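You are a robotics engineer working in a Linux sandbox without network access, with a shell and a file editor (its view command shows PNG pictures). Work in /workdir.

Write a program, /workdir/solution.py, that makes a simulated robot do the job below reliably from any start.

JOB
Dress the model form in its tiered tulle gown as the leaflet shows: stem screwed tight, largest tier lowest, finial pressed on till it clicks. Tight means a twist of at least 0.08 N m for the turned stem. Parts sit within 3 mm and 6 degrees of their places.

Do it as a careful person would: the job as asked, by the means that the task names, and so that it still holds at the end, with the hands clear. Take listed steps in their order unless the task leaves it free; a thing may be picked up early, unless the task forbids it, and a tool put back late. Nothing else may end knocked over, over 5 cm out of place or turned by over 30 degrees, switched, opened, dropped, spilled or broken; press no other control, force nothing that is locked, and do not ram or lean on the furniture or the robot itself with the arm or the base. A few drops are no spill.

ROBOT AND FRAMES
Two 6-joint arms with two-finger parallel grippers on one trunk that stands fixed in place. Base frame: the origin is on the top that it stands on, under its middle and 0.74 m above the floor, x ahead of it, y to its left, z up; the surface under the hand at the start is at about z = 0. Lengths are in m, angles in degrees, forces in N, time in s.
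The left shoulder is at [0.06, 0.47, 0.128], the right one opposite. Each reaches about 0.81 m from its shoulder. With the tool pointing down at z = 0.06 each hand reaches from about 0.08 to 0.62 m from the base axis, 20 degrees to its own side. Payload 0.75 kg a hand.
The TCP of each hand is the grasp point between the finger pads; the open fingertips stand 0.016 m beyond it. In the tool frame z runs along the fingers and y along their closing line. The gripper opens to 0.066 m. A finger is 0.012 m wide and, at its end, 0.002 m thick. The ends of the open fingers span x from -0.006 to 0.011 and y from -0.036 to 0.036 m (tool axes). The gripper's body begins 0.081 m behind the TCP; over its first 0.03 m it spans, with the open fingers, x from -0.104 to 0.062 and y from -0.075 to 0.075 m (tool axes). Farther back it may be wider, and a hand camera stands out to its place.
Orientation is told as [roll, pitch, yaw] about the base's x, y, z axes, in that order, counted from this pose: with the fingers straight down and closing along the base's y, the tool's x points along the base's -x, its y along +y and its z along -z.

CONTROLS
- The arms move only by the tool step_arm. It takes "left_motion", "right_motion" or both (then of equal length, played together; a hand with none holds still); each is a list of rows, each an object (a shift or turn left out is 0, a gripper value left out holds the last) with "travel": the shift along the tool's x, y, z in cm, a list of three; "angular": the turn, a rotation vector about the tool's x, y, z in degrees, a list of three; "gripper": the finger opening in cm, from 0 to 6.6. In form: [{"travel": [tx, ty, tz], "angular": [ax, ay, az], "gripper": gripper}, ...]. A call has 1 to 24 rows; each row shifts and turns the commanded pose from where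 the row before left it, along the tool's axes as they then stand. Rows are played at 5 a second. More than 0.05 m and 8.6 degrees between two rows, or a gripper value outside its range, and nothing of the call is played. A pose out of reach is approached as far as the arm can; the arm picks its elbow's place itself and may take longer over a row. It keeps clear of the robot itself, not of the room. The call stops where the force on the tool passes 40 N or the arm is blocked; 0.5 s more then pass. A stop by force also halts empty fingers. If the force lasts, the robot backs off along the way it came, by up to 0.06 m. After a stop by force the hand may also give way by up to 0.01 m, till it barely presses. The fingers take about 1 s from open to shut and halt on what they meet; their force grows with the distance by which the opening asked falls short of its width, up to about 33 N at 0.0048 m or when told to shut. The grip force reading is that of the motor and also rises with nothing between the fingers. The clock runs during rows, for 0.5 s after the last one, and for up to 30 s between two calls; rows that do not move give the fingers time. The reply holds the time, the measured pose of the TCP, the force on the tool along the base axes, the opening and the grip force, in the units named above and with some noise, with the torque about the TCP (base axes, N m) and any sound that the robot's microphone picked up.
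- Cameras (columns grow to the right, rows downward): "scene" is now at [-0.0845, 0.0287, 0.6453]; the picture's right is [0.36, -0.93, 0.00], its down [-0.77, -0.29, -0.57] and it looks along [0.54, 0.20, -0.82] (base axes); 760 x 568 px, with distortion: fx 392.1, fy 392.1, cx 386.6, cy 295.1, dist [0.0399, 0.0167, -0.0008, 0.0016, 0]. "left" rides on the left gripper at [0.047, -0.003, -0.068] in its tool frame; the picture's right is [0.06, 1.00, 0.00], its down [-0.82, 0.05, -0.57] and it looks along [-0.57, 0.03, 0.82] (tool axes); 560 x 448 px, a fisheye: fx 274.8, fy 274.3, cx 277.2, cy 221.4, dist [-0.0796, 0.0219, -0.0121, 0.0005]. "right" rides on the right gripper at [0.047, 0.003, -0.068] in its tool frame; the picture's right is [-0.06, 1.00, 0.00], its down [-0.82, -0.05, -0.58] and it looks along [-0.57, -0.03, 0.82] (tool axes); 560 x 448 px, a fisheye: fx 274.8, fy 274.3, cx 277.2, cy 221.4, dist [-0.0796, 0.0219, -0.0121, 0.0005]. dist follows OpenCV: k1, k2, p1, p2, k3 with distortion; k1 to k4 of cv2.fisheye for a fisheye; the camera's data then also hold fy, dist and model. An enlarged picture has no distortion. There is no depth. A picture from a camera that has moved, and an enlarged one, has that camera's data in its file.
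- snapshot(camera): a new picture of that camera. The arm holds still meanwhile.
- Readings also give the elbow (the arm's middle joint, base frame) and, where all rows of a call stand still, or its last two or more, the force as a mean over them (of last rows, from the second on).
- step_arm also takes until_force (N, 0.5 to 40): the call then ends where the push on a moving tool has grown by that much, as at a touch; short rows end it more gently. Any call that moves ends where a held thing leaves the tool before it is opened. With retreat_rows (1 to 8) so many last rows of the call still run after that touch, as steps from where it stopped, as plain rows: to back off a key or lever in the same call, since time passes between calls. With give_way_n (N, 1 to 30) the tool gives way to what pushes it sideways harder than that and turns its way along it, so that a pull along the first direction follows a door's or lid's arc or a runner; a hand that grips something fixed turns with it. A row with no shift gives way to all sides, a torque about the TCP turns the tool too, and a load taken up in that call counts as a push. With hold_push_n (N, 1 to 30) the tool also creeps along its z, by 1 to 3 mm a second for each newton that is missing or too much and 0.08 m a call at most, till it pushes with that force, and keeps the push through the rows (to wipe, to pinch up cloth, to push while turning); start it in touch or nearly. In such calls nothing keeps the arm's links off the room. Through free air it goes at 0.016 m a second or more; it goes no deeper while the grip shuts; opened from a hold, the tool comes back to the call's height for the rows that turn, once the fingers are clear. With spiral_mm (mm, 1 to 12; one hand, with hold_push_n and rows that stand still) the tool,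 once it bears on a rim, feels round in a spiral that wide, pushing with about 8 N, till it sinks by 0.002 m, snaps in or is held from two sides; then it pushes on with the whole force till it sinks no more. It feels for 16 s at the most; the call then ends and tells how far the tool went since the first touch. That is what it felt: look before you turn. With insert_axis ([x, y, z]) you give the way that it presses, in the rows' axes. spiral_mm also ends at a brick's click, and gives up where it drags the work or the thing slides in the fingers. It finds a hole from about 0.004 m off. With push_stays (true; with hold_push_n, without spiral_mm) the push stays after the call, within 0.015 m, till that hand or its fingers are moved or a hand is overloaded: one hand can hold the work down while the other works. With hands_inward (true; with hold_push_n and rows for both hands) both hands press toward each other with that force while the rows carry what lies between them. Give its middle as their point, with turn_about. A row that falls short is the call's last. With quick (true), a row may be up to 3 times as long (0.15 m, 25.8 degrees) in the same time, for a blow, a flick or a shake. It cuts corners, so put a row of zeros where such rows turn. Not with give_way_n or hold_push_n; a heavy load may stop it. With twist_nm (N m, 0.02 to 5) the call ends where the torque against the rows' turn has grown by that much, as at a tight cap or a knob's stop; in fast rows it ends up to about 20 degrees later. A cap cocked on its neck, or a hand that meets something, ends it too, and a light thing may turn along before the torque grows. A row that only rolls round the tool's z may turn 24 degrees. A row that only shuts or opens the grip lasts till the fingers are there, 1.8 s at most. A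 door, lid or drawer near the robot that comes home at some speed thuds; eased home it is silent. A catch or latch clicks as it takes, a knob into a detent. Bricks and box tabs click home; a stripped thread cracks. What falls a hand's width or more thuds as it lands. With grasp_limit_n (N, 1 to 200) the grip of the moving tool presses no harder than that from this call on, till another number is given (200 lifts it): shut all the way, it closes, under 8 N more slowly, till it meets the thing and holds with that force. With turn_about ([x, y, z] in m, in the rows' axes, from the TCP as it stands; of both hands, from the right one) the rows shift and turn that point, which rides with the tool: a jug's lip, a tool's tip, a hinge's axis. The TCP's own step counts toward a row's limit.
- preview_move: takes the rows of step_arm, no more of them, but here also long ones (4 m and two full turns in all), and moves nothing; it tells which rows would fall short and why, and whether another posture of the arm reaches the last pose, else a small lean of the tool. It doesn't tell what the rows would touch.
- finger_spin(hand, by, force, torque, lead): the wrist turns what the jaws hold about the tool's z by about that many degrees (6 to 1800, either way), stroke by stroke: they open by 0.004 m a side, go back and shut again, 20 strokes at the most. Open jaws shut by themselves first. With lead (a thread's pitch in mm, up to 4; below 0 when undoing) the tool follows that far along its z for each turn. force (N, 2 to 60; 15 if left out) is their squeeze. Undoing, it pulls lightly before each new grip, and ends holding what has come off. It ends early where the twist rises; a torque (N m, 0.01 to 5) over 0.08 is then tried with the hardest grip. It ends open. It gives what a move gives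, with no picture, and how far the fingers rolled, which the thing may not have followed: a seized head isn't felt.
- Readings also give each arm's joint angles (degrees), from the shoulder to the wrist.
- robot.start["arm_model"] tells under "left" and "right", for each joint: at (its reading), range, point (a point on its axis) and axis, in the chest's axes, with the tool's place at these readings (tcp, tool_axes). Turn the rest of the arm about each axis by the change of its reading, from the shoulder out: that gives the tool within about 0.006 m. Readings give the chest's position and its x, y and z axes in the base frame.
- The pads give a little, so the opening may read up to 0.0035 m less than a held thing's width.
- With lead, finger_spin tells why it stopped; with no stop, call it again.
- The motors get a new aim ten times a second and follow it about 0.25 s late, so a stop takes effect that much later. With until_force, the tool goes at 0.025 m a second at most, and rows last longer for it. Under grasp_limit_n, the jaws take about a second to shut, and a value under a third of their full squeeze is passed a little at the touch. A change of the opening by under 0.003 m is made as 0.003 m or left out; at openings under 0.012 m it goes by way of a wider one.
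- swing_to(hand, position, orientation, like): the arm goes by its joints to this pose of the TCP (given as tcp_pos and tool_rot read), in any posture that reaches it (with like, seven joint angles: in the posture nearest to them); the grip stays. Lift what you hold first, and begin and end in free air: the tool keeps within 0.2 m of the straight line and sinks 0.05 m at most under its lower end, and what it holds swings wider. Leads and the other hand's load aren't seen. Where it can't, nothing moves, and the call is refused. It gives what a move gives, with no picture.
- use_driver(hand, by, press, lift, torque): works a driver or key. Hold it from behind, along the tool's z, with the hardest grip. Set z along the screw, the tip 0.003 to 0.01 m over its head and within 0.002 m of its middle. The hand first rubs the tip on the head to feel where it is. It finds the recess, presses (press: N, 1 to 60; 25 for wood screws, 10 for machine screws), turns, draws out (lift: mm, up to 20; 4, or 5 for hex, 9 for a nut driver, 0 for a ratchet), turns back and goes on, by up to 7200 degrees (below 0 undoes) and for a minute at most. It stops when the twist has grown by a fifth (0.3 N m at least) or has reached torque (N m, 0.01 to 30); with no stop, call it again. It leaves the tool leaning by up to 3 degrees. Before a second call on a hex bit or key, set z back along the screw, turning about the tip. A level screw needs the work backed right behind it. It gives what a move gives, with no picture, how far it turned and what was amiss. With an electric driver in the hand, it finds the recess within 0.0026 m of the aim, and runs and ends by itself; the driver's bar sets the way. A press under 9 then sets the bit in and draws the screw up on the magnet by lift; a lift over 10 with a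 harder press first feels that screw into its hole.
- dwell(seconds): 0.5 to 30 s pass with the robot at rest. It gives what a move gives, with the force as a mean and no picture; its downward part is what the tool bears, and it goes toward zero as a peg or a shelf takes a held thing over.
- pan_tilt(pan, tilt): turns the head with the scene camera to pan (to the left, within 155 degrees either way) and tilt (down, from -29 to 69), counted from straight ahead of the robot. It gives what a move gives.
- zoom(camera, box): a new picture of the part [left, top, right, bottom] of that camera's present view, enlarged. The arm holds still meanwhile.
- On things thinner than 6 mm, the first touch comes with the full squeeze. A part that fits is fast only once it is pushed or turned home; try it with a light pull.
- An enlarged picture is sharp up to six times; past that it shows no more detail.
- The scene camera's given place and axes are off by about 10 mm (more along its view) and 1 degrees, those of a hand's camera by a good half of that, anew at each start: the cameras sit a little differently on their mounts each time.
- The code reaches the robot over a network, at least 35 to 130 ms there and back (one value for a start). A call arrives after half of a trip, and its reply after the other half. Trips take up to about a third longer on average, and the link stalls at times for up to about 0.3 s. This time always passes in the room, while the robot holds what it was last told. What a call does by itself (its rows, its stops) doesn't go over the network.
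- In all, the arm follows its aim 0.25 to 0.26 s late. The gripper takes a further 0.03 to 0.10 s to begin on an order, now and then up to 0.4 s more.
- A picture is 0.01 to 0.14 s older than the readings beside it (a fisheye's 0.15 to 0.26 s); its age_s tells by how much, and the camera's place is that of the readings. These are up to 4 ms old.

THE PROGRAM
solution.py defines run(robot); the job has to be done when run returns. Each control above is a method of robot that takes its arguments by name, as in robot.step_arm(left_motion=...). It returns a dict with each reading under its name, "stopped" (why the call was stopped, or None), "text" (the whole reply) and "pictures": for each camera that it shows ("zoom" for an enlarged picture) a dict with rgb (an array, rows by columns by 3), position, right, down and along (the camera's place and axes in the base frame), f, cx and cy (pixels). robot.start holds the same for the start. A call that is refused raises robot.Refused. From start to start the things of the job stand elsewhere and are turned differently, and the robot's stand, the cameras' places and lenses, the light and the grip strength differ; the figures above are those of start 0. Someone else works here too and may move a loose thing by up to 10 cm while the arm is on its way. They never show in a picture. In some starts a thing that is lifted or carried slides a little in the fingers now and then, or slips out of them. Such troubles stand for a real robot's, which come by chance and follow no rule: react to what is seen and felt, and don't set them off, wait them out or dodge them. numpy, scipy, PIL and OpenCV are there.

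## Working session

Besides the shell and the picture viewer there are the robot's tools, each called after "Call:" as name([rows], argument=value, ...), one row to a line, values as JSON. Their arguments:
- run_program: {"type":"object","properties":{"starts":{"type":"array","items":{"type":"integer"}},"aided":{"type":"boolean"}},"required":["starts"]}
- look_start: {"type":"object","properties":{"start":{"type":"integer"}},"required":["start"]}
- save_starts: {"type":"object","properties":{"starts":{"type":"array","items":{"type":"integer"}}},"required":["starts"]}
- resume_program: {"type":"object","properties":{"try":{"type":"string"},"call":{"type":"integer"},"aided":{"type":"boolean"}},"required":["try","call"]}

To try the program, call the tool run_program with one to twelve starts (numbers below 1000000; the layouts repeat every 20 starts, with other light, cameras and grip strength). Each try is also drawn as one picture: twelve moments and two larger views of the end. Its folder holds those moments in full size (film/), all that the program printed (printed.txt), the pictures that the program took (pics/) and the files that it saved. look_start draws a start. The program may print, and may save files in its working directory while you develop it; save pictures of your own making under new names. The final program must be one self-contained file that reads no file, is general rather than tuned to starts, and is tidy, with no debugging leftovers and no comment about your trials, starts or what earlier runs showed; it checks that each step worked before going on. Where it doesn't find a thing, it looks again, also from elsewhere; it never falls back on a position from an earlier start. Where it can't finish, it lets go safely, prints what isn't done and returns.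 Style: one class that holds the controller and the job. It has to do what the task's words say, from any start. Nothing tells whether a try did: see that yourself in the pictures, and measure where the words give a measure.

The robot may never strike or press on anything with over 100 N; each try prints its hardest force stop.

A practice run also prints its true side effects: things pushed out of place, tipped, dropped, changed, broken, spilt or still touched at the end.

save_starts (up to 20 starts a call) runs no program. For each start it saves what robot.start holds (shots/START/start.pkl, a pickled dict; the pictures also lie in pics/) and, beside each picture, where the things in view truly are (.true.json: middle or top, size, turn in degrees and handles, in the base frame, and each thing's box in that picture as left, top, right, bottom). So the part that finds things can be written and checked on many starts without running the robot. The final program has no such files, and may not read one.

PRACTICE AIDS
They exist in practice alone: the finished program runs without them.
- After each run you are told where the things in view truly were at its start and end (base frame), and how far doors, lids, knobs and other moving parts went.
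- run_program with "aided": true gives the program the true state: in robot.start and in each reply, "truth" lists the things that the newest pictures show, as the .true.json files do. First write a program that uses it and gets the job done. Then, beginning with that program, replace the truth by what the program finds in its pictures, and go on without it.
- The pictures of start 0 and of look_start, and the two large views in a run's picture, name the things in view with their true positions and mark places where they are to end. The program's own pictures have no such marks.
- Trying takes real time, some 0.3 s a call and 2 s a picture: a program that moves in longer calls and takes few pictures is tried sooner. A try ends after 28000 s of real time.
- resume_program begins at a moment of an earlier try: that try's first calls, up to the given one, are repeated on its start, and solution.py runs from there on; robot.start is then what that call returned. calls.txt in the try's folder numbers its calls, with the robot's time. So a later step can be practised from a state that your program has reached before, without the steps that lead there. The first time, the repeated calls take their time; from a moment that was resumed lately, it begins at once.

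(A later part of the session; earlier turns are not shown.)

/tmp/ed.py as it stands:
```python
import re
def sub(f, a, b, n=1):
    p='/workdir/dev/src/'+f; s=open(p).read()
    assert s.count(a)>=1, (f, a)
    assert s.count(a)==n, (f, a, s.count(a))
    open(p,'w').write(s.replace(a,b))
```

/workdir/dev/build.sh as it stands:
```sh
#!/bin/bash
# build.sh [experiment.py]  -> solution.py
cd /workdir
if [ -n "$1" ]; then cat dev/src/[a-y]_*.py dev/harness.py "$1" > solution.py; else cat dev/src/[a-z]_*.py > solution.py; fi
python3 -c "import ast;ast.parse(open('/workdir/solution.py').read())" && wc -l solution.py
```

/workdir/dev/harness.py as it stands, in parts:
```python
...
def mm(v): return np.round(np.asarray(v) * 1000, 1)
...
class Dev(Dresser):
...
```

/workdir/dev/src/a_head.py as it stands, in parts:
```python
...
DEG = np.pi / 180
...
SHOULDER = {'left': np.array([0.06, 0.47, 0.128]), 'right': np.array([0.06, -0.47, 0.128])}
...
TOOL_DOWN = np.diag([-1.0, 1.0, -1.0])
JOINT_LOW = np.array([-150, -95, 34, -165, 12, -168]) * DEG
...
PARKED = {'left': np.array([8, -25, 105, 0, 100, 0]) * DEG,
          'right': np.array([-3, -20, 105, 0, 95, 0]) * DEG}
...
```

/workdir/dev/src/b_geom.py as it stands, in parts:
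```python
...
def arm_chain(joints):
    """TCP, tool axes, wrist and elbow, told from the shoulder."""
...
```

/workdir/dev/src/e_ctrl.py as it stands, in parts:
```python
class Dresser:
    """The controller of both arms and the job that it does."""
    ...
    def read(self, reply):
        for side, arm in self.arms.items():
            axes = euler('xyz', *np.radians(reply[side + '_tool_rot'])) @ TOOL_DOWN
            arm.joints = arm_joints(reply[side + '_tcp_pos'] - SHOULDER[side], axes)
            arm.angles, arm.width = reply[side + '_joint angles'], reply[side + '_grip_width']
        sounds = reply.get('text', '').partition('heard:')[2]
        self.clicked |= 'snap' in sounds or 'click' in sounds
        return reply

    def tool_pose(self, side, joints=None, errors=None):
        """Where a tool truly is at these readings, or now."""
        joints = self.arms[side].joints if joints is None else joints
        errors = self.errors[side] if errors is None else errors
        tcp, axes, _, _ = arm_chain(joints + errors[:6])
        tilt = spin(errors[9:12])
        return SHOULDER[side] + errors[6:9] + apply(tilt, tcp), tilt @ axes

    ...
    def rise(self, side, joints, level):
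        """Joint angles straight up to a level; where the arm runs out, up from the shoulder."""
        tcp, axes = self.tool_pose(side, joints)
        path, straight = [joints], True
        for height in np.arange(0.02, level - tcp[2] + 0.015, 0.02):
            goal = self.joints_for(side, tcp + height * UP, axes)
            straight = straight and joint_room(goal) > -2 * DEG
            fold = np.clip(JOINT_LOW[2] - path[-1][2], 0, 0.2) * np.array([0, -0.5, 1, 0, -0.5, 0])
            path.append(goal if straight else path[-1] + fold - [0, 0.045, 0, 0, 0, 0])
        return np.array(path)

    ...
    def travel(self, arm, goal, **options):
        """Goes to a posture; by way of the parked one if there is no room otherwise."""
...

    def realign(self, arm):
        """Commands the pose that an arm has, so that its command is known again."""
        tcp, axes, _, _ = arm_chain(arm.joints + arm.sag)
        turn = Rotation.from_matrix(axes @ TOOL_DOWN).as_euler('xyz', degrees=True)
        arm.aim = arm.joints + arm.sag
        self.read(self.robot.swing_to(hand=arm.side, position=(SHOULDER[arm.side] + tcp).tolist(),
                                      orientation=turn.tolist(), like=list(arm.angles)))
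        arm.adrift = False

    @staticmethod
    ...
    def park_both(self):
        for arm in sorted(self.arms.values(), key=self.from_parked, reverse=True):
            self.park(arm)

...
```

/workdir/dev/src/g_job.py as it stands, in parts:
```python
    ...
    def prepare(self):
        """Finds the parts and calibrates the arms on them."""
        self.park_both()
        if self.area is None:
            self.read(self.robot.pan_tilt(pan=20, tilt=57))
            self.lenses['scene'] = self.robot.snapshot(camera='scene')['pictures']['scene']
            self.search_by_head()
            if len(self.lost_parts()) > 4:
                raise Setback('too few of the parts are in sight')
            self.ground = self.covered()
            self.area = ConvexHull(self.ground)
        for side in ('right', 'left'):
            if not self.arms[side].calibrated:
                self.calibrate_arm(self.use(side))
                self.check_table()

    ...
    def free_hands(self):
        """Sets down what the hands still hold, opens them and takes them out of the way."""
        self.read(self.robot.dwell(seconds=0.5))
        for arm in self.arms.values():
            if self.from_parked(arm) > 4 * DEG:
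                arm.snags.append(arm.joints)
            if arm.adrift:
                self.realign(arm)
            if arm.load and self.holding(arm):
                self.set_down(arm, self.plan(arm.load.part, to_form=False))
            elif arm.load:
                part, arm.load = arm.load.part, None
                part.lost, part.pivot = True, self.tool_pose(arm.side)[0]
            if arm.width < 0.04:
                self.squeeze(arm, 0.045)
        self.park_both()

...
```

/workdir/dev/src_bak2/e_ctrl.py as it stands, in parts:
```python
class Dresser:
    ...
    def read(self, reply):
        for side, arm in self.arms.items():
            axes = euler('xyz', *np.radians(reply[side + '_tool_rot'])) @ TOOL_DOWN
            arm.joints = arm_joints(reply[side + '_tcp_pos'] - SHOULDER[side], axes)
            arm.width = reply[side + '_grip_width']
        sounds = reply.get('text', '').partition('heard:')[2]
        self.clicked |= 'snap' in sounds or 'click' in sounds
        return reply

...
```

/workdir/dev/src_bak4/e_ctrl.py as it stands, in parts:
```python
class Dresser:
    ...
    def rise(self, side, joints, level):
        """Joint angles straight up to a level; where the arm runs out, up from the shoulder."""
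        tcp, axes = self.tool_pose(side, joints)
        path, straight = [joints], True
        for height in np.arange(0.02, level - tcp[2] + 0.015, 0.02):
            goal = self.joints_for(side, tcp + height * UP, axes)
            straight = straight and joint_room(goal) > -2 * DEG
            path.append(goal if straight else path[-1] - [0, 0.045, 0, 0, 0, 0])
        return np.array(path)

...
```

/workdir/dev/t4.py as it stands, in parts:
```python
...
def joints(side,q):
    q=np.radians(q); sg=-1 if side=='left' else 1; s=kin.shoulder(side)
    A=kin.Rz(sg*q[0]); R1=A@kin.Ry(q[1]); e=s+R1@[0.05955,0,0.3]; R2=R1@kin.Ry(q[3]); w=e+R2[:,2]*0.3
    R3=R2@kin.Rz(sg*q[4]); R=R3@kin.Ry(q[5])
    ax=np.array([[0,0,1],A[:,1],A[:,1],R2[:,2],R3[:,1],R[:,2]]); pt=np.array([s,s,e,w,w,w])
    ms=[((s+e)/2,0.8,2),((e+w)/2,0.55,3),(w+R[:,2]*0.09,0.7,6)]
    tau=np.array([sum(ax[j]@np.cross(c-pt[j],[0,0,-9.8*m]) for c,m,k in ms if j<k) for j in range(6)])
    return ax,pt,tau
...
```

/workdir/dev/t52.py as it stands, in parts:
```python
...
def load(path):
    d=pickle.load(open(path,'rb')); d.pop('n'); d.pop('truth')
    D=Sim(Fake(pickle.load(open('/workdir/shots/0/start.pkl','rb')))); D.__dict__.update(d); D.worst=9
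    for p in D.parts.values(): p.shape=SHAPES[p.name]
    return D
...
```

```bash
cd /workdir/dev; cat src/c_vision.py src/d_colour.py; cat harness.py full.py r1.py lg.sh
```

```text
# ---------------------------------------------------------------------------------- outlines
def camera_axes(picture):
    return np.array([picture['right'], picture['down'], picture['along']]).T


def lens_pixel(picture, point):
    """Where a point, given in the camera's axes, lies in a picture that isn't enlarged."""
    k = picture['dist']
    off = length(point[:2]) + 1e-9
    if picture['model'] == 'fisheye':
        t = np.arctan2(off, point[2])
        radius = t * (1 + k[0] * t ** 2 + k[1] * t ** 4 + k[2] * t ** 6 + k[3] * t ** 8)
    else:
        t = off / max(point[2], 1e-3)
        radius = t * (1 + k[0] * t ** 2 + k[1] * t ** 4)
    return point[:2] / off * radius * picture['f'] + [picture['cx'], picture['cy']]


def pixels(view, points):
    return points[..., :2] / points[..., 2:] * view.f + view.centre


def visible(shape, points, eye):
    """Which points of a turned part no band of its profile hides from the eye (part's axes)."""
    r, z = np.array([row[:2] for row in shape.profile], float).T
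    rise = np.where(abs(np.diff(z)) < 1e-3, 1e-3, np.diff(z))
    slope = np.diff(r) / rise
    ray = unit(eye - points)
    radius, growth = r[:-1] + slope * (points[:, 2:] - z[:-1]), slope * ray[:, 2:]
    a = np.sum(ray[:, :2] ** 2, 1, keepdims=True) - growth ** 2
    b = np.sum(points[:, :2] * ray[:, :2], 1, keepdims=True) - radius * growth
    c = np.sum(points[:, :2] ** 2, 1, keepdims=True) - radius ** 2
    square = b * b - a * c
    hidden = np.zeros(len(points), bool)
    for sign in (1, -1):
        far = (sign * np.sqrt(np.maximum(square, 0)) - b) / np.where(abs(a) < 1e-12, 1e-12, a)
        share = (points[:, 2:] + far * ray[:, 2:] - z[:-1]) / rise
        hidden |= ((square > 0) & (far > 0.4) & (share >= 0) & (share <= 1)).any(1)
    return ~hidden


def outline(shape, eye, step):
    """Rows (point, tangent, is a ring) along the lines that a part shows, in its own axes (mm)."""
    lines = []
    circles = [(r, z, 0) for r, z, marks in shape.profile if 'r' in marks]
    for r, z, ring in circles + [(r, z, 1) for r, z in shape.rings]:
        count = int(np.clip(2 * np.pi * r / step, 12, 90))
        a = (np.arange(count) + 0.5) * 2 * np.pi / count
        lines.append(np.broadcast_arrays(r * np.cos(a), r * np.sin(a), z,
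                                         -np.sin(a), np.cos(a), 0, ring))
    for (r1, z1, marks), (r2, z2, _) in zip(shape.profile, shape.profile[1:]):
        if 's' not in marks or z1 == z2:
            continue
        cos = (r1 + (r2 - r1) / (z2 - z1) * (eye[2] - z1)) / eye[0]
        if abs(cos) < 1:
            count = max(1, int(np.hypot(r2 - r1, z2 - z1) / step))
            share = (np.arange(count) + 0.5) / count
            r, z = r1 + (r2 - r1) * share, z1 + (z2 - z1) * share
            for sin in np.sqrt(1 - cos ** 2) * np.array([1, -1]):
                lines.append(np.broadcast_arrays(r * cos, r * sin, z, (r2 - r1) * cos,
                                                 (r2 - r1) * sin, z2 - z1, 0))
    rows = np.hstack(lines).T
    return rows[visible(shape, rows[:, :3], eye)]


def trace(view, shape, pivot, axis, spacing):
    """The outline in a view: points (camera's axes), pixels, normals and which are rings."""
    base = pivot - axis * shape.pivot / 1000
    across = unit(base @ axis * axis - base + 1e-9)
    axes = np.c_[across, np.cross(axis, across), axis]
    rows = outline(shape, -base @ axes * 1000, max(spacing * pivot[2] * 1000 / view.f, 0.6))
    points = base + rows[:, :3] @ axes.T / 1000
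    at = pixels(view, points)
    along = unit(pixels(view, points + unit(rows[:, 3:6]) @ axes.T * 1e-5) - at)
    keep = (at > 3).all(1) & (at < view.size - 4).all(1) & (points[:, 2] > 0.01)
    return points[keep], at[keep], (along[:, ::-1] * [1, -1])[keep], rows[keep, 6] > 0


def edges_across(view, at, normals, rings, reach, blur, line_width):
    """Offsets along each normal at which an edge (or a bright line) lies, and their strengths."""
    if blur not in view.blurred:
        view.blurred[blur] = cv2.GaussianBlur(view.tone, (0, 0), blur)
    step = blur / 1.5
    k, count = max(1, round(line_width / step)), int(reach / step)
    offsets = np.arange(-count - k, count + k + 1) * step
    tone = 0
    for aside in (-2, 0, 2):
        start = at + aside * normals[:, ::-1] * [-1, 1]
        spots = (start[:, None] + offsets[:, None] * normals[:, None]).astype('f4')
        tone = tone + cv2.remap(view.blurred[blur], spots, None, cv2.INTER_LINEAR,
                                borderMode=cv2.BORDER_REPLICATE) / 3
    end = len(offsets) - k
    edge = length(tone[:, k + 1:end + 1] - tone[:, k - 1:end - 1]) * 1.875
    grey = tone.mean(2)
    left, right = grey[:, k:-k] - grey[:, :-2 * k], grey[:, k:-k] - grey[:, 2 * k:]
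    line = np.where(np.minimum(left, right) > 0, 0.85 * (left + right), 0)
    strength = np.where(rings[:, None], line, edge)
    a, b, c = strength[:, :-2], strength[:, 1:-1], strength[:, 2:]
    peak = (b > a) & (b >= c) & (b > 0.035)
    exact = offsets[k + 1:-k - 1] + step * 0.5 * (a - c) / np.minimum(a - 2 * b + c, -1e-9)
    return np.where(peak, exact, 0), np.where(peak, b / (b + 0.15), 0)


def edge_field(view, shrink):
    """The direction of the edges in a shrunk view, as cosine and sine of twice its angle."""
    if shrink not in view.fields:
        small = cv2.resize(view.tone, None, fx=shrink, fy=shrink, interpolation=cv2.INTER_AREA)
        small = cv2.GaussianBlur(small, (0, 0), 0.8)
        dx, dy = cv2.Sobel(small, cv2.CV_32F, 1, 0) / 8, cv2.Sobel(small, cv2.CV_32F, 0, 1) / 8
        xx, yy, xy = (dx * dx).sum(2), (dy * dy).sum(2), (dx * dy).sum(2)
        field = np.dstack([xx - yy, 2 * xy]) / (xx + yy + 4e-4)[..., None]
        view.fields[shrink] = cv2.GaussianBlur(field, (0, 0), 1)
    return view.fields[shrink]


def slide_outline(view, shape, pivot, axes, reach, scales=(1,)):
    """Slides outlines over a view; gives (score, pivot, axis) of the best places, best first."""
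    shrink = min(1, pivot[2] / view.f / 0.0005)
    n = int(reach / pivot[2] * view.f * shrink) + 1
    field = np.pad(edge_field(view, shrink), ((n, n + 1), (n, n + 1), (0, 0)))
    found = []
    for axis in axes:
        for scale in scales:
            _, at, normals, _ = trace(view, shape, pivot * scale, axis, 2 / shrink)
            if len(at) < 10:
                continue
            nx, ny = normals.T.astype('f4')
            cells = np.round((at + 0.5) * shrink - 0.5).astype(int)
            score = sum(field[y:y + 2 * n + 1, x:x + 2 * n + 1] @ weight for (x, y), weight
                        in zip(cells, np.c_[nx * nx - ny * ny, 2 * nx * ny])) / len(at)
            for _ in range(2):
                y, x = np.unravel_index(score.argmax(), score.shape)
                shift = np.array([x - n, y - n, 0]) / shrink * pivot[2] / view.f
                found.append((score[y, x], (pivot + shift) * scale, axis))
                score[max(0, y - 4):y + 5, max(0, x - 4):x + 5] = -1
    return sorted(found, key=lambda place: -place[0])


def fit_outline(view, shape, pivot, axis, tilt_doubt):
    """Draws an outline onto the edges near it. Gives its pose in the camera's axes, how well the
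    edges back it (power) and how firmly they fix it (information), or None."""
    first_pivot, first_axis = pivot, axis
    prior = np.repeat([0.01, tilt_doubt], 3) ** -2.0
    mm = view.f / pivot[2] / 1000
    widths = max(mm, 2) * 0.7 ** np.arange(12)
    for width in [*widths[widths > 0.7], 0.7, 0.7]:
        points, at, normals, rings = trace(view, shape, pivot, axis, 6)
        if len(points) < 12:
            return None
        offsets, strengths = edges_across(view, at, normals, rings, 3 * width + 2,
                                          1 + (width > 4.5), max(0.7 * mm, 2))
        pull = np.c_[normals, -np.sum(normals * points[:, :2], 1) / points[:, 2]]
        pull *= view.f / points[:, 2:]
        slopes = np.c_[pull, np.cross(points - pivot, pull)]
        back = np.r_[first_pivot - pivot, np.cross(axis, first_axis)]
        step = np.zeros(6)
        for _ in range(3):
            votes = strengths * np.exp(-0.5 * ((offsets - (slopes @ step)[:, None]) / width) ** 2)
            total = votes.sum(1)
            weighted = slopes.T * total / (total + 0.1) / max(width, 1) ** 2 / 4
            information = weighted @ slopes
            aims = (votes * offsets).sum(1) / (total + 1e-9)
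            step = np.linalg.solve(information + np.diag(prior), weighted @ aims + prior * back)
        pivot, axis = pivot + step[:3], spin(step[3:]) @ axis
    near = abs(offsets - (slopes @ step)[:, None]) < max(1, 0.12 * mm)
    return Record(pivot=pivot, axis=axis, power=(strengths * near).max(1).mean(),
                  information=information)


def best_fit(view, shape, pivot, axes, reach, tilt_doubt):
    """Seeks a part within reach of a place, with its axis near one of axes (camera's axes)."""
    scales = (0.92, 1, 1.08) if reach > 0.012 and len(axes) == 1 else (1,)
    places = slide_outline(view, shape, pivot, axes, reach, scales)[:3 + len(axes) // 4]
    fits = [fit_outline(view, shape, at, axis, tilt_doubt) for _, at, axis in places]
    return max(filter(None, fits), key=lambda fit: fit.power, default=None)


def fit_weights(fit):
    """Two directions across the fitted axis, and the matrix that turns a miss of the pivot and
    a tilt about these directions into standard deviations."""
    across = align(UP, fit.axis)[:, :2]
    pick = np.block([[np.eye(3), np.zeros((3, 3))], [np.zeros((2, 3)), across.T]])
    spread = pick @ np.linalg.inv(fit.information + np.eye(6)) @ pick.T
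    spread += np.diag([3e-4, 3e-4, 3e-4, 0.005, 0.005]) ** 2
    spread[:3, :3] += np.outer(fit.pivot, fit.pivot) * 0.004 ** 2
    return across, np.linalg.cholesky(np.linalg.inv(spread)).T


# ---------------------------------------------------------------------------------- colours
def colour_shares(view):
    """For each of the colours, a map of how surely the pixels of a view have it."""
    tone = cv2.GaussianBlur(view.tone, (0, 0), 0.8)
    wooden = tone[tone[..., 0] - tone[..., 2] > 0.22]
    tone -= np.median(wooden, 0) if len(wooden) else 0
    red, green, blue = np.moveaxis(tone, 2, 0)
    looks = np.dstack([tone.mean(2), red - green, blue - green])
    near = {name: np.exp(-0.5 * length((looks - middle) / spread) ** 2).astype('f4')
            for name, (middle, spread) in COLOURS.items()}
    total = sum(near.values()) + 0.02
    return {name: share / total for name, share in near.items()}


def likeness(view, shape, pivots, axis):
    """For each pivot, by how much a part's silhouette holds more of the part's colours than the
    band around it does."""
    colour = sum(view.colours[name] for name in shape.colours)
    colour = cv2.GaussianBlur(colour, (0, 0), shape.hull[0][0] / 25)
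    ways = euler('ZY', np.arange(20) * 18 * DEG, 0)[:, :2, 0].astype('f4')
    pivots = (np.atleast_2d(pivots) - view.place) @ view.axes
    body = pivots[:, None] + ring_points(shape, shape.body, axis, 20) @ view.axes
    body = pixels(view, body).astype('f4')
    rim = np.take_along_axis(body, (ways @ body.swapaxes(1, 2)).argmax(2)[..., None], 1)
    middle, margin = rim.mean(1, keepdims=True), ways * view.f / pivots[:, 2, None, None]
    inside = np.hstack([middle + share * (rim - middle) for share in (0.45, 0.72, 0.92)])
    outside = np.hstack([middle + 1.04 * (rim - middle) + far * margin for far in (0.001, 0.005)])
    held, spilt = (cv2.remap(colour, spots.astype('f4'), None, cv2.INTER_LINEAR).mean(1)
                   for spots in (inside, outside))
    return np.where(((outside > 0) & (outside < view.size)).all((1, 2)), held - spilt, 0)


def lightness_agrees(view, shape, fit):
    """Whether a fitted part is as dark or as pale as it should be, if its shape has probes."""
    tones = []
    for ring in getattr(shape, 'probes', ()):
        points = fit.pivot + ring_points(shape, [ring], fit.axis, 24)
        spots = pixels(view, points[length(points).argsort()[:12]]).astype('f4')
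        tones.append(np.median(cv2.remap(view.tone, spots[None], None, cv2.INTER_LINEAR)))
    return not tones or (tones[0] < tones[1] - 0.55) == ('black' in shape.colours)


def likely_places(view, shape, tilt):
    """Rows (likeness, pivot, axis) of where a view suggests that a part rests with a tilt."""
    radius = int(shape.hull[0][0] / 1000 * view.f * -view.axes[2, 2] / view.place[2]) + 1
    colour = view.colours[shape.colours[0]]
    blob = cv2.blur(colour, (2 * radius, 2 * radius)) - cv2.blur(colour, (4 * radius, 4 * radius))
    step = max(2, radius // 8)
    spots = np.argwhere(blob[::step, ::step] > 0.1 / len(shape.colours) ** 3)[:, ::-1] * step
    rays = np.c_[(spots - view.centre) / view.f, np.ones(len(spots))] @ view.axes.T
    rays = rays[rays[:, 2] < -0.3]
    rows = [np.zeros((0, 7))]
    for axis in euler('ZY', np.arange(16 if tilt else 1) * 22.5 * DEG, tilt * DEG)[..., 2]:
        offset = middle_of(shape, np.zeros(3), axis)
        drop = resting_height(shape, axis) + offset[2] - view.place[2]
        pivots = view.place + rays * drop / rays[:, 2:] - offset
        pivots = pivots[(abs(pivots - TABLE_MIDDLE)[:, :2] < TABLE_REACH).all(1)][:30000]
        if len(pivots):
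            score = likeness(view, shape, pivots, axis)
            rows.append(np.c_[score, pivots, np.tile(axis, (len(pivots), 1))][score > 0.15])
    return np.vstack(rows)




# ================================================================== DEV HARNESS
import pickle, time, sys, os, traceback, builtins
sys.path.insert(0, '/workdir/dev')
import vis
np.set_printoptions(precision=3, suppress=True, linewidth=200)
LOGF = None
def log(*a):
    global LOGF
    if LOGF is None: LOGF = open('dev.log', 'a')
    builtins.print(*a, file=LOGF, flush=True)
def mm(v): return np.round(np.asarray(v) * 1000, 1)
class Counted:
    def __init__(s, robot, n=0):
        s.r = robot; s.n = n; s.start = robot.start; s.Refused = robot.Refused; s.truth = {}; s.t = 0; s.last = None
        s.take(robot.start)
    def take(s, d):
        for t in d.get('truth', []) or []:
            if t['name'] in vis.NAMES: s.truth[vis.NAMES[t['name']]] = dict(t, n=s.n)
        if 'time_s' in d: s.t = d['time_s']; s.last = d
    def __getattr__(s, k):
        f = getattr(s.r, k)
        def g(**kw):
            d = f(**kw); s.n += 1; s.take(d)
            extra = [l for l in d['text'].split('\n') if l and not l.startswith(('time_s', 'left_', 'right_', 'chest', 'head pan', 'left joints allow', 'right joints allow', 'stops so far'))]
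            if extra and k not in ('zoom', 'snapshot', 'preview_move'): log(f'   [{s.n}] {k} NOTE', ' | '.join(extra)[:400])
            return d
        return g
class Dev(Dresser):
    quiet = False
    def __init__(self, robot, state=None):
        if state:
            d = pickle.load(open(state, 'rb')); n = d.pop('n'); tr = d.pop('truth')
            super().__init__(Record(start=pickle.load(open('/workdir/shots/0/start.pkl', 'rb'))))
            self.__dict__.update(d)
            self.robot = Counted(robot, n); self.robot.truth = {**tr, **self.robot.truth}
            if 'left_tcp_pos' in robot.start: self.read(robot.start)
            for p in self.parts.values(): p.shape = SHAPES[p.name]
            for a in self.arms.values(): a.__dict__.setdefault('snags', [])
            if 'ground' not in d: self.ground = self.area.points
        else:
            super().__init__(Counted(robot))
        globals()['print'] = lambda *a: (self.say('PRINT', *a), builtins.print(*a))
    def say(self, *a): log(f'[{self.robot.n} t={self.robot.t:.0f}]', *a)
    def checkpoint(self, tag):
        d = {k: v for k, v in self.__dict__.items() if k != 'robot'}; d['n'] = self.robot.n; d['truth'] = self.robot.truth
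        os.makedirs('states', exist_ok=True)
        pickle.dump(d, open(f'states/{self.robot.n}.pkl', 'wb')); self.say('CHECKPOINT', tag)
    def step(self):
        self.read(self.robot.dwell(seconds=0.5)); self.checkpoint(self.next_part().name); return super().step()
    def guesses(self, views, part, tilt):
        self.quiet = True
        try: G = super().guesses(views, part, tilt)
        finally: self.quiet = False
        if G: self.say('  guesses', part.name, tilt, [(round(1000 * g.merit), mm(self.resting_pose(part, g.fit)[0]).round().tolist()) for g in sorted(G, key=lambda g: -g.merit)[:2]])
        return G
    def survey(self, camera, points, radius):
        V = super().survey(camera, points, radius); os.makedirs('fits', exist_ok=True)
        for k, v in enumerate(V):
            tag = f'fits/{self.robot.n - len(V) + 1 + k:04d}_{camera}_survey'
            cv2.imwrite(tag + '.jpg', v.rgb[..., ::-1], [1, 93])
            pickle.dump(dict(view=dict(camera=v.camera, reading=v.reading, f=v.f, centre=v.centre, size=v.size), pose=(v.place, v.axes)), open(tag + '.pkl', 'wb'))
        return V
    def fit_in(self, view, shape, pivot, axes, reach, tilt_doubt):
        fit = super().fit_in(view, shape, pivot, axes, reach, tilt_doubt)
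        if self.quiet: return fit
        name = [k for k, s in SHAPES.items() if s.label == shape.label][0]
        im = (255 * (view.rgb / 255.) ** 0.7).astype('u1')
        if fit:
            p, a = self.seen_pose(fit)
            self.say(f'  fit {view.camera} {name} r{1000*reach:.0f} pw {fit.power:.2f} at', mm(p), 'mv', mm(p - pivot), f'tilt {np.degrees(angle_between(a, UP)):.1f} dt {np.degrees(angle_between(a, np.array(axes)).min()):.1f}')
            for u in trace(view, shape, fit.pivot, fit.axis, 8)[1]: cv2.circle(im, tuple((u * 16).round().astype(int).tolist()), 14, (0, 255, 0), -1, cv2.LINE_AA, 4)
        else: self.say(f'  fit {view.camera} {name} NONE')
        os.makedirs('fits', exist_ok=True); tag = f'fits/{self.robot.n:04d}_{view.camera}_{name}'
        cv2.imwrite(tag + '.jpg', im[..., ::-1], [1, 80])
        cv2.imwrite(tag + '.raw.webp', view.rgb[..., ::-1], [cv2.IMWRITE_WEBP_QUALITY, 90, ])
        pickle.dump(dict(view=dict(camera=view.camera, reading=view.reading, f=view.f, centre=view.centre, size=view.size), pose=self.camera_pose(view.camera, view.reading), name=name, worn=shape is WORN[name], pivot=pivot, axes=axes, reach=reach, tilt_doubt=tilt_doubt, fit=fit and vars(fit), truth=self.robot.truth.get(name)), open(tag + '.pkl', 'wb'))
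        return fit
    def calibrate_arm(self, arm):
        super().calibrate_arm(arm)
        for c, e in self.errors.items(): self.say(' errors', c, np.round(e / DOUBT_UNITS, 1).tolist())
    def plan(self, part, *a, **k):
        m = super().plan(part, *a, **k); lean = lambda x: np.degrees(np.arctan2(-x[2, 0], -x[2, 2])).round()
        self.say('MOVE', part.name, m.side, 'from', mm(part.pivot).round(), 'FORM' if m.final else 'to', mm(m.pivot).round(), 'lean', lean(m.take), lean(m.put), 'END' * int(m.slant == ENDWISE), 'SKEW' * int(m.skew[0, 0] < 0.999)); return m
    def pick(self, part, move):
        arm = super().pick(part, move); state(self, arm, 'picked'); return arm
    def settle(self, arm, tcp, axes, within):
        rows = []
        def follow(arm, path, **kw):
            r = Dev.follow(self, arm, path, **kw); t, a = self.tool_pose(arm.side); x = mm(t - tcp + PINCH * (a - axes)[:, 2])
            rows.append(f"{x[0]},{x[1]},{x[2]}:{r[arm.side + '_mean force'][2]:.0f}"); return r
        old = self.__dict__.get('follow'); self.follow = follow
        try: super().settle(arm, tcp, axes, within)
        finally:
            del self.follow
            if old: self.follow = old
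            if len(rows) > 3 or any(int(r.split(':')[1]) > 7 for r in rows): self.say('   settle', mm(within), 'z', mm(tcp[2] - PINCH), ' '.join(rows))
    def follow(self, arm, path, **kw):
        q0, a0, s0 = arm.joints, arm.aim, arm.sag; r = super().follow(arm, path, **kw)
        with open('moves.txt', 'a') as f: f.write(' '.join(f'{v:.5f}' for v in np.r_[self.robot.n, arm.side == 'left', bool(arm.load), len(path), q0, a0, s0, path[-1], arm.aim, arm.joints, r.get(arm.side + '_mean force', r[arm.side + '_force'])]) + '\n')
        return r
    def lower(self, arm, tcp, axes, depth, play):
        rows = []; load = arm.load; mouth = on_axis(load.part.shape, load.pivot, load.axis, load.part.shape.mouth); res = 'exc'
        def follow(arm, path, **kw):
            r = Dev.follow(self, arm, path, **kw); t, a = self.tool_pose(arm.side); x = mm(t + a @ mouth - tcp - axes @ mouth)
            rows.append(f"{x[0]},{x[1]},{x[2]}:{r[arm.side + '_mean force'][2]:.1f}"); return r
        self.follow = follow
        try: res = super().lower(arm, tcp, axes, depth, play)
        finally:
            del self.follow
            self.say('LOWER', load.part.name, 'left', mm(res) if isinstance(res, float) else res, ' '.join(rows))
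        return res
    def roll(self, arm, angle, lead=0):
        T = super().roll(arm, angle, lead); self.rolls = getattr(self, 'rolls', []) + [f'{100*T:.0f}' if lead else '|']; return T
    def stroke(self, arm, end):
        R = self.robot; dw = R.__getattr__('dwell')
        def dwell(**k):
            d = dw(**k); self.rolls.append(f"({100 * d[arm.side + '_ft_torque'][2]:.0f})"); return d
        R.dwell = dwell
        try: return super().stroke(arm, end)
        finally: del R.dwell; self.rolls.append(f"<F{R.last[arm.side + '_force'][2]:.0f} ff{R.last[arm.side + '_finger_force']:.0f}>")
    def screw(self, part):
        self.rolls = []; self.read(self.robot.dwell(seconds=0.5)); self.checkpoint('screw')
        try: return super().screw(part)
        finally: self.say('SCREW', ' '.join(self.rolls))
    def press(self, part):
        rows = []; self.read(self.robot.dwell(seconds=0.5)); self.checkpoint('press')
        def follow(arm, path, **kw):
            r = Dev.follow(self, arm, path, **kw)
            if arm.width < 0.025: rows.append(f"{mm(self.tool_pose(arm.side)[0][2])}:{r.get(arm.side + '_mean force', [0, 0, 0])[2]:.0f}:w{mm(arm.width)}")
            return r
        self.follow = follow
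        try: return super().press(part)
        finally: del self.follow; self.say('PRESS', ' '.join(rows))
    def put_on(self, part):
        super().put_on(part); self.say('DONE', part.name, mm(part.pivot), self.robot.truth.get(part.name, {}).get('centre'))
def state(D, arm, tag='', ref=None):
    tcp, axes = D.tool_pose(arm.side); r = D.robot.last; s = arm.side
    F = np.array(r.get(s + '_mean force', r[s + '_force'])); x = ''
    if arm.load: x = f'load {mm(on_axis(arm.load.part.shape, arm.load.pivot, arm.load.axis, arm.load.part.shape.grip))}'
    D.say(tag, x, 'F', F, 'w', mm(arm.width), 'ff', r[s + '_finger_force'])
def shot(D, cam, point, rad, tag):
    v = D.view(cam, point, rad)
    if v: os.makedirs('fits', exist_ok=True); cv2.imwrite(f'fits/{D.robot.n:04d}_{cam}_{tag}.jpg', (255 * (v.rgb[..., ::-1] / 255.) ** 0.7).astype('u1'))
def guard(f):
    def g(robot):
        try: f(robot)
        except Exception: log(traceback.format_exc()); builtins.print(traceback.format_exc()[-500:])
    return g
@guard
def run(robot):
    D = Dev(robot); D.dress(); D.say('END cpu', round(time.process_time()))
@guard
def run(robot):
    D = Dev(robot, '/workdir/runs/049_start163/states/800.pkl'); p = D.parts['finial']
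    D.press(p); true = D.parts['stem'].pivot.copy(); mark = D.parts['stem'].mark; D.parts['stem'].mark = D.parts['stem'].fit = None
    for way in ([0, -2.5], [0, 0], [2.2, 0], [-0.5, 0], [-1.8, 1.8], [0.3, -0.3], [0, -2.8], [0, 0]):
        D.parts['stem'].pivot = true + np.r_[way, 0] / 1000
        D.say('AIM', way, 'OFF', mm(D.to_stem(p.pivot))); D.straighten(p); D.say('   -> OFF', mm(D.to_stem(p.pivot)), 'z', mm(p.pivot[2]))
    D.tower.append(p); D.free_hands()
#!/bin/bash
# lg.sh RUNPREFIX [pattern]
for d in /workdir/runs/$1*; do echo "== $(basename $d)"; grep -E "${2:-.}" $d/dev.log | sed 's/ t=[0-9]*//; s/\[ */[/g; s/ *\]/]/g' | cut -c1-${3:-420} | tr -s ' '; done
```

```bash
cd /workdir; ls runs | tail -15; ls shots | wc -l; head -30 runs/052_start180/dev.log | cut -c1-300; head -20 runs/052_start180/calls.txt | cut -c1-200
```

```text
049_start212
050_start163
051_start163
052_start175
052_start176
052_start177
052_start178
052_start179
052_start180
052_start181
052_start182
052_start183
052_start184
052_start185
052_start186
24
[1 t=1] CHECKPOINT foot
   [2] step_arm NOTE stopped in row 24 (right hand): the arm was blocked; the commanded pose is now the measured one
[2 t=7] PRINT Setback: the right arm stopped: stopped in row 24 (right hand): the arm was blocked; the commanded pose is now the measured one
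   [5] step_arm NOTE right hand out of reach, approached as far as the arm can: row 1 (row 1: joint 3, 5 at its end (1 is at the shoulder); short by 0.032 m and 4.0 degrees)
[5 t=10] PRINT Setback: the right arm stopped: out of reach
   [8] step_arm NOTE right hand out of reach, approached as far as the arm can: row 1 (row 1: joint 3, 5 at its end (1 is at the shoulder); short by 0.032 m and 3.0 degrees)
[8 t=13] PRINT Setback: the right arm stopped: out of reach
   [11] step_arm NOTE right hand out of reach, approached as far as the arm can: row 1 (row 1: joint 5 at its end (1 is at the shoulder); short by 0.031 m and 3.0 degrees)
[11 t=16] PRINT Setback: the right arm stopped: out of reach
   [14] step_arm NOTE right hand out of reach, approached as far as the arm can: row 1 (row 1: joint 5 at its end (1 is at the shoulder); short by 0.031 m and 3.0 degrees)
[14 t=19] PRINT Setback: the right arm stopped: out of reach
   [17] step_arm NOTE right hand out of reach, approached as far as the arm can: row 1 (row 1: joint 5 at its end (1 is at the shoulder); short by 0.033 m and 4.0 degrees)
[17 t=22] PRINT Setback: the right arm stopped: out of reach
[22 t=32] CHECKPOINT foot
[30 t=33]   guesses foot 0 [(249, [298.0, 118.0, 16.0]), (30, [10.0, 4.0, 16.0])]
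[31 t=33]   fit scene foot r4 pw 0.67 at [295.6 117.   19.5] mv [-2.3 -0.5  3.5] tilt 1.0 dt 1.0
[31 t=33]   guesses stem 90 [(52, [259.0, 15.0, 14.0]), (14, [249.0, 14.0, 16.0])]
[31 t=33]   guesses cage 0 [(44, [182.0, -139.0, 60.0])]
[31 t=33]   guesses largest 0 [(166, [389.0, 489.0, 98.0]), (83, [420.0, 236.0, 98.0])]
[31 t=33]   guesses large 0 [(143, [439.0, 243.0, 78.0]), (77, [407.0, -69.0, 78.0])]
[31 t=33]   guesses medium 0 [(165, [419.0, -71.0, 65.0])]
[31 t=33]   guesses small 0 [(143, [442.0, 81.0, 51.0])]
[31 t=33]   guesses sash 0 [(89, [275.0, 300.0, 14.0])]
[31 t=33]   guesses sash 90 [(19, [275.0, 300.0, 17.0]), (17, [276.0, 295.0, 17.0])]
[31 t=33]   guesses bodice 0 [(74, [131.0, 176.0, 66.0])]
[31 t=33]   guesses bodice 110 [(3, [129.0, 174.0, 9.0])]
[31 t=33]   guesses ruff 0 [(213, [176.0, 371.0, 7.0])]
[31 t=33]   guesses choker 0 [(6, [124.0, 75.0, 4.0]), (5, [295.0, -253.0, 4.0])]
[31 t=33]   guesses finial 90 [(113, [196.0, 268.0, 10.0]), (100, [196.0, 268.0, 10.0])]
[31 t=33]   guesses finial 0 [(4, [250.0, 28.0, 13.0]), (4, [258.0, 6.0, 13.0])]
1 1.1 s dwell
2 7.0 s step_arm
3 8.1 s dwell
4 9.2 s swing_to
5 10.0 s step_arm
6 11.1 s dwell
7 12.1 s swing_to
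8 12.9 s step_arm
9 14.0 s dwell
10 15.2 s swing_to
11 16.1 s step_arm
12 17.2 s dwell
13 18.2 s swing_to
14 19.0 s step_arm
15 20.1 s dwell
16 21.1 s swing_to
17 21.9 s step_arm
18 23.0 s dwell
19 24.0 s swing_to
20 29.0 s step_arm
```

Call:
save_starts(starts=[180,168,157])

```text
shots/180: start.pkl, pics/000_scene.true.json, pics/000_right.true.json, pics/000_left.true.json
shots/168: start.pkl, pics/000_scene.true.json, pics/000_right.true.json, pics/000_left.true.json
shots/157: start.pkl, pics/000_scene.true.json, pics/000_right.true.json, pics/000_left.true.json
```

```bash
cd /workdir/dev; cat core.py | head -30; cat > /tmp/a.py <<'E'
import sys,pickle,glob; sys.path.insert(0,'/workdir/dev')
from core import *
np.set_printoptions(precision=1, suppress=True, linewidth=200)
for f in sorted(glob.glob('/workdir/shots/*/start.pkl'), key=lambda f:int(f.split('/')[-2])):
    s=pickle.load(open(f,'rb')); D=Dresser(Record(start=s))
    print(f.split('/')[-2], *[(side, np.array(s[side+'_joint angles']), np.degrees(a.joints), np.round(s[side+'_tcp_pos'],2).tolist()) for side,a in D.arms.items()])
E
python3 /tmp/a.py | sed 's/array//g' | tr -s ' ' | cut -c1-330
```

```text
import glob
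exec(''.join(open(_f).read() for _f in sorted(glob.glob('/workdir/dev/src/[a-y]_*.py'))))
np.set_printoptions(precision=3, suppress=True, linewidth=200)
def mkview(d):
    return Record(camera=d.get('camera'), f=d['f'], centre=np.array(d['centre']), size=np.array(d['rgb'].shape[1::-1]), rgb=d['rgb'], blurred={}, fields={}, tone=np.log(d['rgb'].astype('f4') + 25))
def drawfit(view, shape, pivot, axis, z=1, im=None):
    if im is None: im = cv2.resize((255 * (view.rgb / 255.) ** 0.7).astype('u1'), None, fx=z, fy=z, interpolation=cv2.INTER_CUBIC)
    for u in trace(view, shape, pivot, axis, 8)[1]: cv2.circle(im, tuple((((u + .5) * z - .5) * 16).round().astype(int).tolist()), 14, (0, 255, 0), -1, cv2.LINE_AA, 4)
    return im
0 ('left', ([ 5.8, -7.9, 0. , 82. , 0.1, 106.3, 5.9]), ([ -5.8, -7.9, 82. , -0. , 106.3, -5.9]), [0.36, 0.44, 0.32]) ('right', ([ 0.1, -3.8, 0. , 99.1, -0.1, 85.5, -0.2]), ([ 0.1, -3.8, 99. , -0.1, 85.5, -0.2]), [0.4, -0.47, 0.2])
1 ('left', ([ 3.5, -19. , 0. , 96.3, -0.1, 103.1, 3.4]), ([ -3.6, -18.9, 96.2, 0.2, 103.1, -3.5]), [0.31, 0.46, 0.3]) ('right', ([ 0. , -3.9, 0. , 99.1, -0.1, 85.4, -0.1]), ([-0. , -3.9, 99. , -0.1, 85.4, -0.1]), [0.4, -0.47, 0.2])
2 ('left', ([ 6.4, -6.9, 0. , 94.5, -0.1, 93. , 6.3]), ([-6.4, -6.9, 94.5, 0.1, 93.1, -6.4]), [0.38, 0.43, 0.25]) ('right', ([ 0. , -3.9, 0. , 99.1, -0.1, 85.4, -0.2]), ([ 0. , -3.8, 99. , -0.1, 85.4, -0.1]), [0.4, -0.47, 0.2])
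3 ('left', ([ 1.1, -12.7, 0. , 90.9, -0.1, 102.3, 1. ]), ([ -1.1, -12.8, 90.8, 0.1, 102.4, -1. ]), [0.34, 0.46, 0.3]) ('right', ([ 0.1, -3.8, 0. , 99. , -0.1, 85.5, -0.2]), ([ 0.1, -3.8, 99. , -0.1, 85.5, -0.2]), [0.4, -0.47, 0.2])
4 ('left', ([ 9.5, -10. , 0. , 87.4, -0.1, 103.1, 9.4]), ([ -9.5, -9.9, 87.3, 0.1, 103.1, -9.4]), [0.35, 0.42, 0.3]) ('right', ([ 0.1, -3.8, 0. , 99.1, -0.1, 85.4, -0.2]), ([ 0. , -3.9, 99.1, -0.1, 85.3, -0.3]), [0.4, -0.47, 0.2])
5 ('left', ([ 26.9, -14.3, 0. , 89.6, 0. , 105.2, 26.8]), ([-26.9, -14.3, 89.5, 0.1, 105.2, -26.9]), [0.3, 0.35, 0.31]) ('right', ([ 0. , -3.9, 0. , 99.1, -0.1, 85.4, 0. ]), ([ 0. , -3.9, 99. , -0.1, 85.4, 0.1]), [0.4, -0.47, 0.2])
6 ('left', ([ 36.8, -8.8, 0. , 87.2, 0. , 102. , 36.6]), ([-36.8, -8.8, 87.2, 0.1, 102.1, -36.7]), [0.3, 0.29, 0.29]) ('right', ([ 64.1, 43.4, 0. , 25.6, 0. , 111.9, 63.9]), ([ 64.1, 43.7, 25.1, 0. , 112.2, 64. ]), [0.29, 0.0, 0.21])
7 ('left', ([ 13.4, -15.4, 0. , 86.8, 0.1, 109. , 13.3]), ([-13.3, -15.4, 86.7, -0.1, 109.1, -13.3]), [0.31, 0.41, 0.33]) ('right', ([ 0. , -3.8, 0. , 99. , 0.1, 85.4, -0.2]), ([ 0. , -3.8, 98.9, 0.1, 85.5, -0.1]), [0.4, -0.47, 0.2])
8 ('left', ([ 11.5, -17.9, 0. , 86.3, -0.1, 112.1, 11.4]), ([-11.5, -18. , 86.3, 0.1, 112.1, -11.5]), [0.3, 0.42, 0.34]) ('right', ([ 64.2, 44.1, 0. , 24.5, 0.1, 112.2, 64. ]), ([ 64.2, 44.2, 24.2, 0.1, 112.3, 64. ]), [0.29, 0.01, 0.21])
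9 ('left', ([ 49.1, -0.6, 0. , 80.1, 0.1, 101.2, 49.2]), ([-49.1, -0.6, 80. , -0.1, 101.3, -49.2]), [0.29, 0.21, 0.28]) ('right', ([ 56.1, 41.4, 0. , 29.2, -0.1, 110. , 56. ]), ([ 56.1, 41.7, 28.7, -0.1, 110.3, 56. ]), [0.35, -0.04, 0.21])
10 ('left', ([ 24.4, -13.1, 0. , 93.3, 0. , 100.2, 24.3]), ([-24.4, -13.2, 93.3, 0.1, 100.2, -24.4]), [0.32, 0.35, 0.29]) ('right', ([-0.1, -3.8, 0. , 99.1, 0.1, 85.4, 0.1]), ([-0.1, -3.8, 99. , 0.1, 85.4, 0.2]), [0.4, -0.47, 0.2])
11 ('left', ([ 20.5, -17.1, 0. , 90.5, -0.1, 107. , 20.4]), ([-20.5, -17.1, 90.4, 0.1, 107. , -20.5]), [0.3, 0.38, 0.32]) ('right', ([ 0. , -3.9, 0. , 99. , 0.1, 85.4, 0.1]), ([-0. , -3.9, 99. , 0.1, 85.5, 0.2]), [0.4, -0.47, 0.2])
12 ('left', ([ 6.8, -11.4, 0. , 93.9, -0.1, 98. , 6.7]), ([ -6.7, -11.4, 94. , 0. , 98. , -6.7]), [0.35, 0.44, 0.27]) ('right', ([ 0.1, -3.9, 0. , 99. , -0.1, 85.5, -0.3]), ([ 0.1, -4. , 99. , -0.1, 85.5, -0.2]), [0.4, -0.47, 0.21])
13 ('left', ([ 35.9, -12.5, 0. , 83.6, 0. , 109.3, 35.8]), ([-35.9, -12.5, 83.6, -0. , 109.3, -35.9]), [0.28, 0.31, 0.33]) ('right', ([ 0.1, -3.8, 0. , 99. , -0.1, 85.5, -0.2]), ([ 0.1, -3.9, 99. , -0.1, 85.4, -0.2]), [0.4, -0.47, 0.2])
14 ('left', ([ 9.2, -11.2, 0. , 84.3, 0. , 107.5, 9.2]), ([ -9.3, -11.2, 84.2, 0. , 107.5, -9.2]), [0.34, 0.42, 0.32]) ('right', ([ 0. , -3.9, 0. , 99. , -0.1, 85.4, -0.3]), ([ 0. , -4. , 99.1, -0.1, 85.4, -0.3]), [0.4, -0.47, 0.2])
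15 ('left', ([23.2, -7.8, 0. , 96.4, -0.1, 92.1, 23. ]), ([-23.1, -7.9, 96.4, 0.1, 92. , -23. ]), [0.35, 0.35, 0.24]) ('right', ([ 0.1, -3.8, 0. , 99. , -0.2, 85.5, -0.2]), ([ 0.1, -3.9, 98.9, -0.2, 85.5, -0.2]), [0.4, -0.47, 0.2])
16 ('left', ([ 28.4, -16.4, 0. , 87.5, 0.1, 109.3, 28.3]), ([-28.4, -16.5, 87.4, -0.1, 109.3, -28.4]), [0.28, 0.35, 0.33]) ('right', ([-0.1, -3.8, 0. , 99. , 0.1, 85.5, -0.2]), ([-0.1, -3.8, 99. , 0.1, 85.5, -0.2]), [0.4, -0.47, 0.2])
17 ('left', ([ 27.4, -0.6, 0. , 80. , -0.1, 101.3, 27.4]), ([-27.4, -0.6, 79.9, 0.1, 101.3, -27.5]), [0.37, 0.31, 0.28]) ('right', ([ 64. , 41.5, 0. , 29.4, 0. , 110. , 63.8]), ([ 64. , 41.4, 29.4, 0.1, 110. , 63.9]), [0.29, 0.0, 0.21])
18 ('left', ([ -5.6, -14.3, 0. , 92.4, 0. , 102.4, -5.5]), ([ 5.5, -14.3, 92.4, 0. , 102.4, 5.4]), [0.33, 0.5, 0.3]) ('right', ([ 64. , 41.7, 0. , 28.6, 0.1, 110.2, 63.8]), ([ 64. , 41.7, 28.4, 0. , 110.3, 63.9]), [0.29, 0.0, 0.21])
19 ('left', ([ 17.6, -17.5, 0. , 100. , -0.2, 97.8, 17.4]), ([-17.6, -17.5, 100. , 0.2, 97.8, -17.4]), [0.31, 0.39, 0.27]) ('right', ([ 0.1, -3.6, 0. , 86.9, -0.1, 97.3, 0.1]), ([ 0.1, -3.6, 86.8, -0.1, 97.4, 0.2]), [0.4, -0.47, 0.27])
24 ('left', ([ -4.6, -17.9, 0. , 105.2, -0.2, 93.2, -4.5]), ([ 4.6, -18. , 105.2, 0.1, 93.2, 4.5]), [0.32, 0.49, 0.25]) ('right', ([ 64.3, 46.6, 0. , 19.1, 0. , 114.4, 64.2]), ([ 64.3, 46.9, 18.4, -0. , 114.8, 64.2]), [0.29, 0.01, 0.21])
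30 ('left', ([ 15.4, -14.8, 0. , 95.6, -0.1, 99.7, 15.4]), ([-15.4, -14.8, 95.5, 0.1, 99.7, -15.4]), [0.33, 0.4, 0.28]) ('right', ([ 56.4, 46.2, 0. , 20.7, 0.2, 114.1, 56.3]), ([ 56.4, 46. , 20.8, 0.1, 114. , 56.3]), [0.35, -0.03, 0.21])
37 ('left', ([ 25.3, -11.3, 0. , 91.3, -0.1, 100.6, 25.3]), ([-25.3, -11.3, 91.3, 0.1, 100.6, -25.3]), [0.32, 0.34, 0.29]) ('right', ([ 56.4, 45.8, 0. , 21.3, 0. , 113.7, 56.2]), ([ 56.4, 46. , 20.9, -0.1, 114. , 56.3]), [0.35, -0.03, 0.21])
77 ('left', ([10.4, -0.2, 0. , 81.6, -0.1, 99.2, 10.3]), ([-10.4, -0.3, 81.6, 0.1, 99.3, -10.4]), [0.41, 0.41, 0.27]) ('right', ([ 64.5, 49.4, 0. , 14. , 0. , 117.2, 64.4]), ([ 64.5, 49. , 14.6, 0. , 116.9, 64.4]), [0.29, 0.01, 0.21])
157 ('left', ([37.7, -5. , 0. , 88.5, -0.1, 97. , 37.5]), ([-37.6, -5. , 88.4, 0.1, 97.1, -37.5]), [0.32, 0.27, 0.27]) ('right', ([ 64.3, 46.1, 0. , 20.6, 0. , 114.1, 64.2]), ([ 64.3, 46.2, 20.4, 0.1, 114.2, 64.2]), [0.29, 0.01, 0.21])
168 ('left', ([ -0.1, -15.6, 0. , 103.5, -0.1, 92.5, -0.2]), ([ 0.1, -15.7, 103.6, 0.1, 92.5, 0.1]), [0.33, 0.47, 0.24]) ('right', ([ 64.5, 49.9, 0. , 13.3, 0.1, 117.5, 64.3]), ([ 64.5, 50.9, 11.2, 0. , 118.5, 64.3]), [0.29, 0.01, 0.21])
180 ('left', ([ 20.2, -20.6, 0. , 102.6, -0.1, 98.5, 20. ]), ([-20.1, -20.7, 102.6, 0.1, 98.5, -20. ]), [0.29, 0.39, 0.27]) ('right', ([ 64.5, 52.1, 0. , 8.6, 0. , 119.8, 64.4]), ([ 64.5, 50.2, 12.3, 0. , 117.9, 64.4]), [0.29, 0.01, 0.21])
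```

```bash
cd /workdir/dev; cat > /tmp/e1.py <<'E'
exec(open('/tmp/ed.py').read())
sub('e_ctrl.py', '''    def realign(self, arm):
        """Commands the pose that an arm has, so that its command is known again."""
        tcp, axes, _, _ = arm_chain(arm.joints + arm.sag)
        turn = Rotation.from_matrix(axes @ TOOL_DOWN).as_euler('xyz', degrees=True)
        arm.aim = arm.joints + arm.sag
        self.read(self.robot.swing_to(hand=arm.side, position=(SHOULDER[arm.side] + tcp).tolist(),
                                      orientation=turn.tolist(), like=list(arm.angles)))
        arm.adrift = False
''', '''    def swing(self, arm, aim):
        """Commands a posture outright, whatever the arm's command was before."""
        tcp, axes, _, _ = arm_chain(aim)
        turn = Rotation.from_matrix(axes @ TOOL_DOWN).as_euler('xyz', degrees=True)
        mirror = -1 if arm.side == 'left' else 1
        like = np.insert(aim / DEG * [mirror, 1, 1, mirror, 1, mirror], 2, 0)
        self.read(self.robot.swing_to(hand=arm.side, position=(SHOULDER[arm.side] + tcp).tolist(),
                                      orientation=turn.tolist(), like=like.tolist()))
        arm.aim, arm.adrift = aim, False
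''')
sub('e_ctrl.py', '''            arm.angles, arm.width = reply[side + '_joint angles'], reply[side + '_grip_width']
''', '''            arm.width = reply[side + '_grip_width']
''')
sub('e_ctrl.py', '''            fold = np.clip(JOINT_LOW[2] - path[-1][2], 0, 0.2) * np.array([0, -0.5, 1, 0, -0.5, 0])
            path.append(goal if straight else path[-1] + fold - [0, 0.045, 0, 0, 0, 0])
''', '''            path.append(goal if straight else path[-1] - [0, 0.045, 0, 0, 0, 0])
''')
sub('g_job.py', '''                self.realign(arm)
''', '''                self.swing(arm, arm.joints + arm.sag)
''')
sub('g_job.py', '''        """Finds the parts and calibrates the arms on them."""
        self.park_both()
''', '''        """Finds the parts and calibrates the arms on them."""
        for arm in self.arms.values():
            lack = JOINT_LOW[2] + 6 * DEG - arm.joints[2]
            if lack > 0:  # an arm that is nearly straight follows rows badly
                self.swing(arm, arm.joints + lack * np.array([0, -0.6, 1, 0, -0.4, 0]))
        self.park_both()
''')
E
python3 /tmp/e1.py; cat > e50.py <<'E'
@guard
def run(robot):
    D = Dev(robot)
    class Stop(Exception): pass
    def stop(): raise Stop
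    D.search_by_head = stop
    sw = D.swing
    def swing(arm, aim):
        t0 = D.tool_pose(arm.side)[0]; sw(arm, aim)
        print('swing', arm.side, mm(t0), mm(D.tool_pose(arm.side)[0]), np.degrees(aim).round(1), np.degrees(arm.joints).round(1), D.robot.last[arm.side + '_joint angles'])
    D.swing = swing
    try: D.prepare()
    except Stop: pass
    for a in D.arms.values(): print(a.side, np.degrees(a.joints - PARKED[a.side]).round(1), np.degrees(a.sag).round(2))
    for a in D.arms.values():
        D.travel(a, PARKED[a.side] + np.array([10, 10, -10, 30, -10, 60]) * DEG); D.swing(a, a.joints + a.sag)
E
./build.sh dev/e50.py
```

```text
1908 solution.py
```

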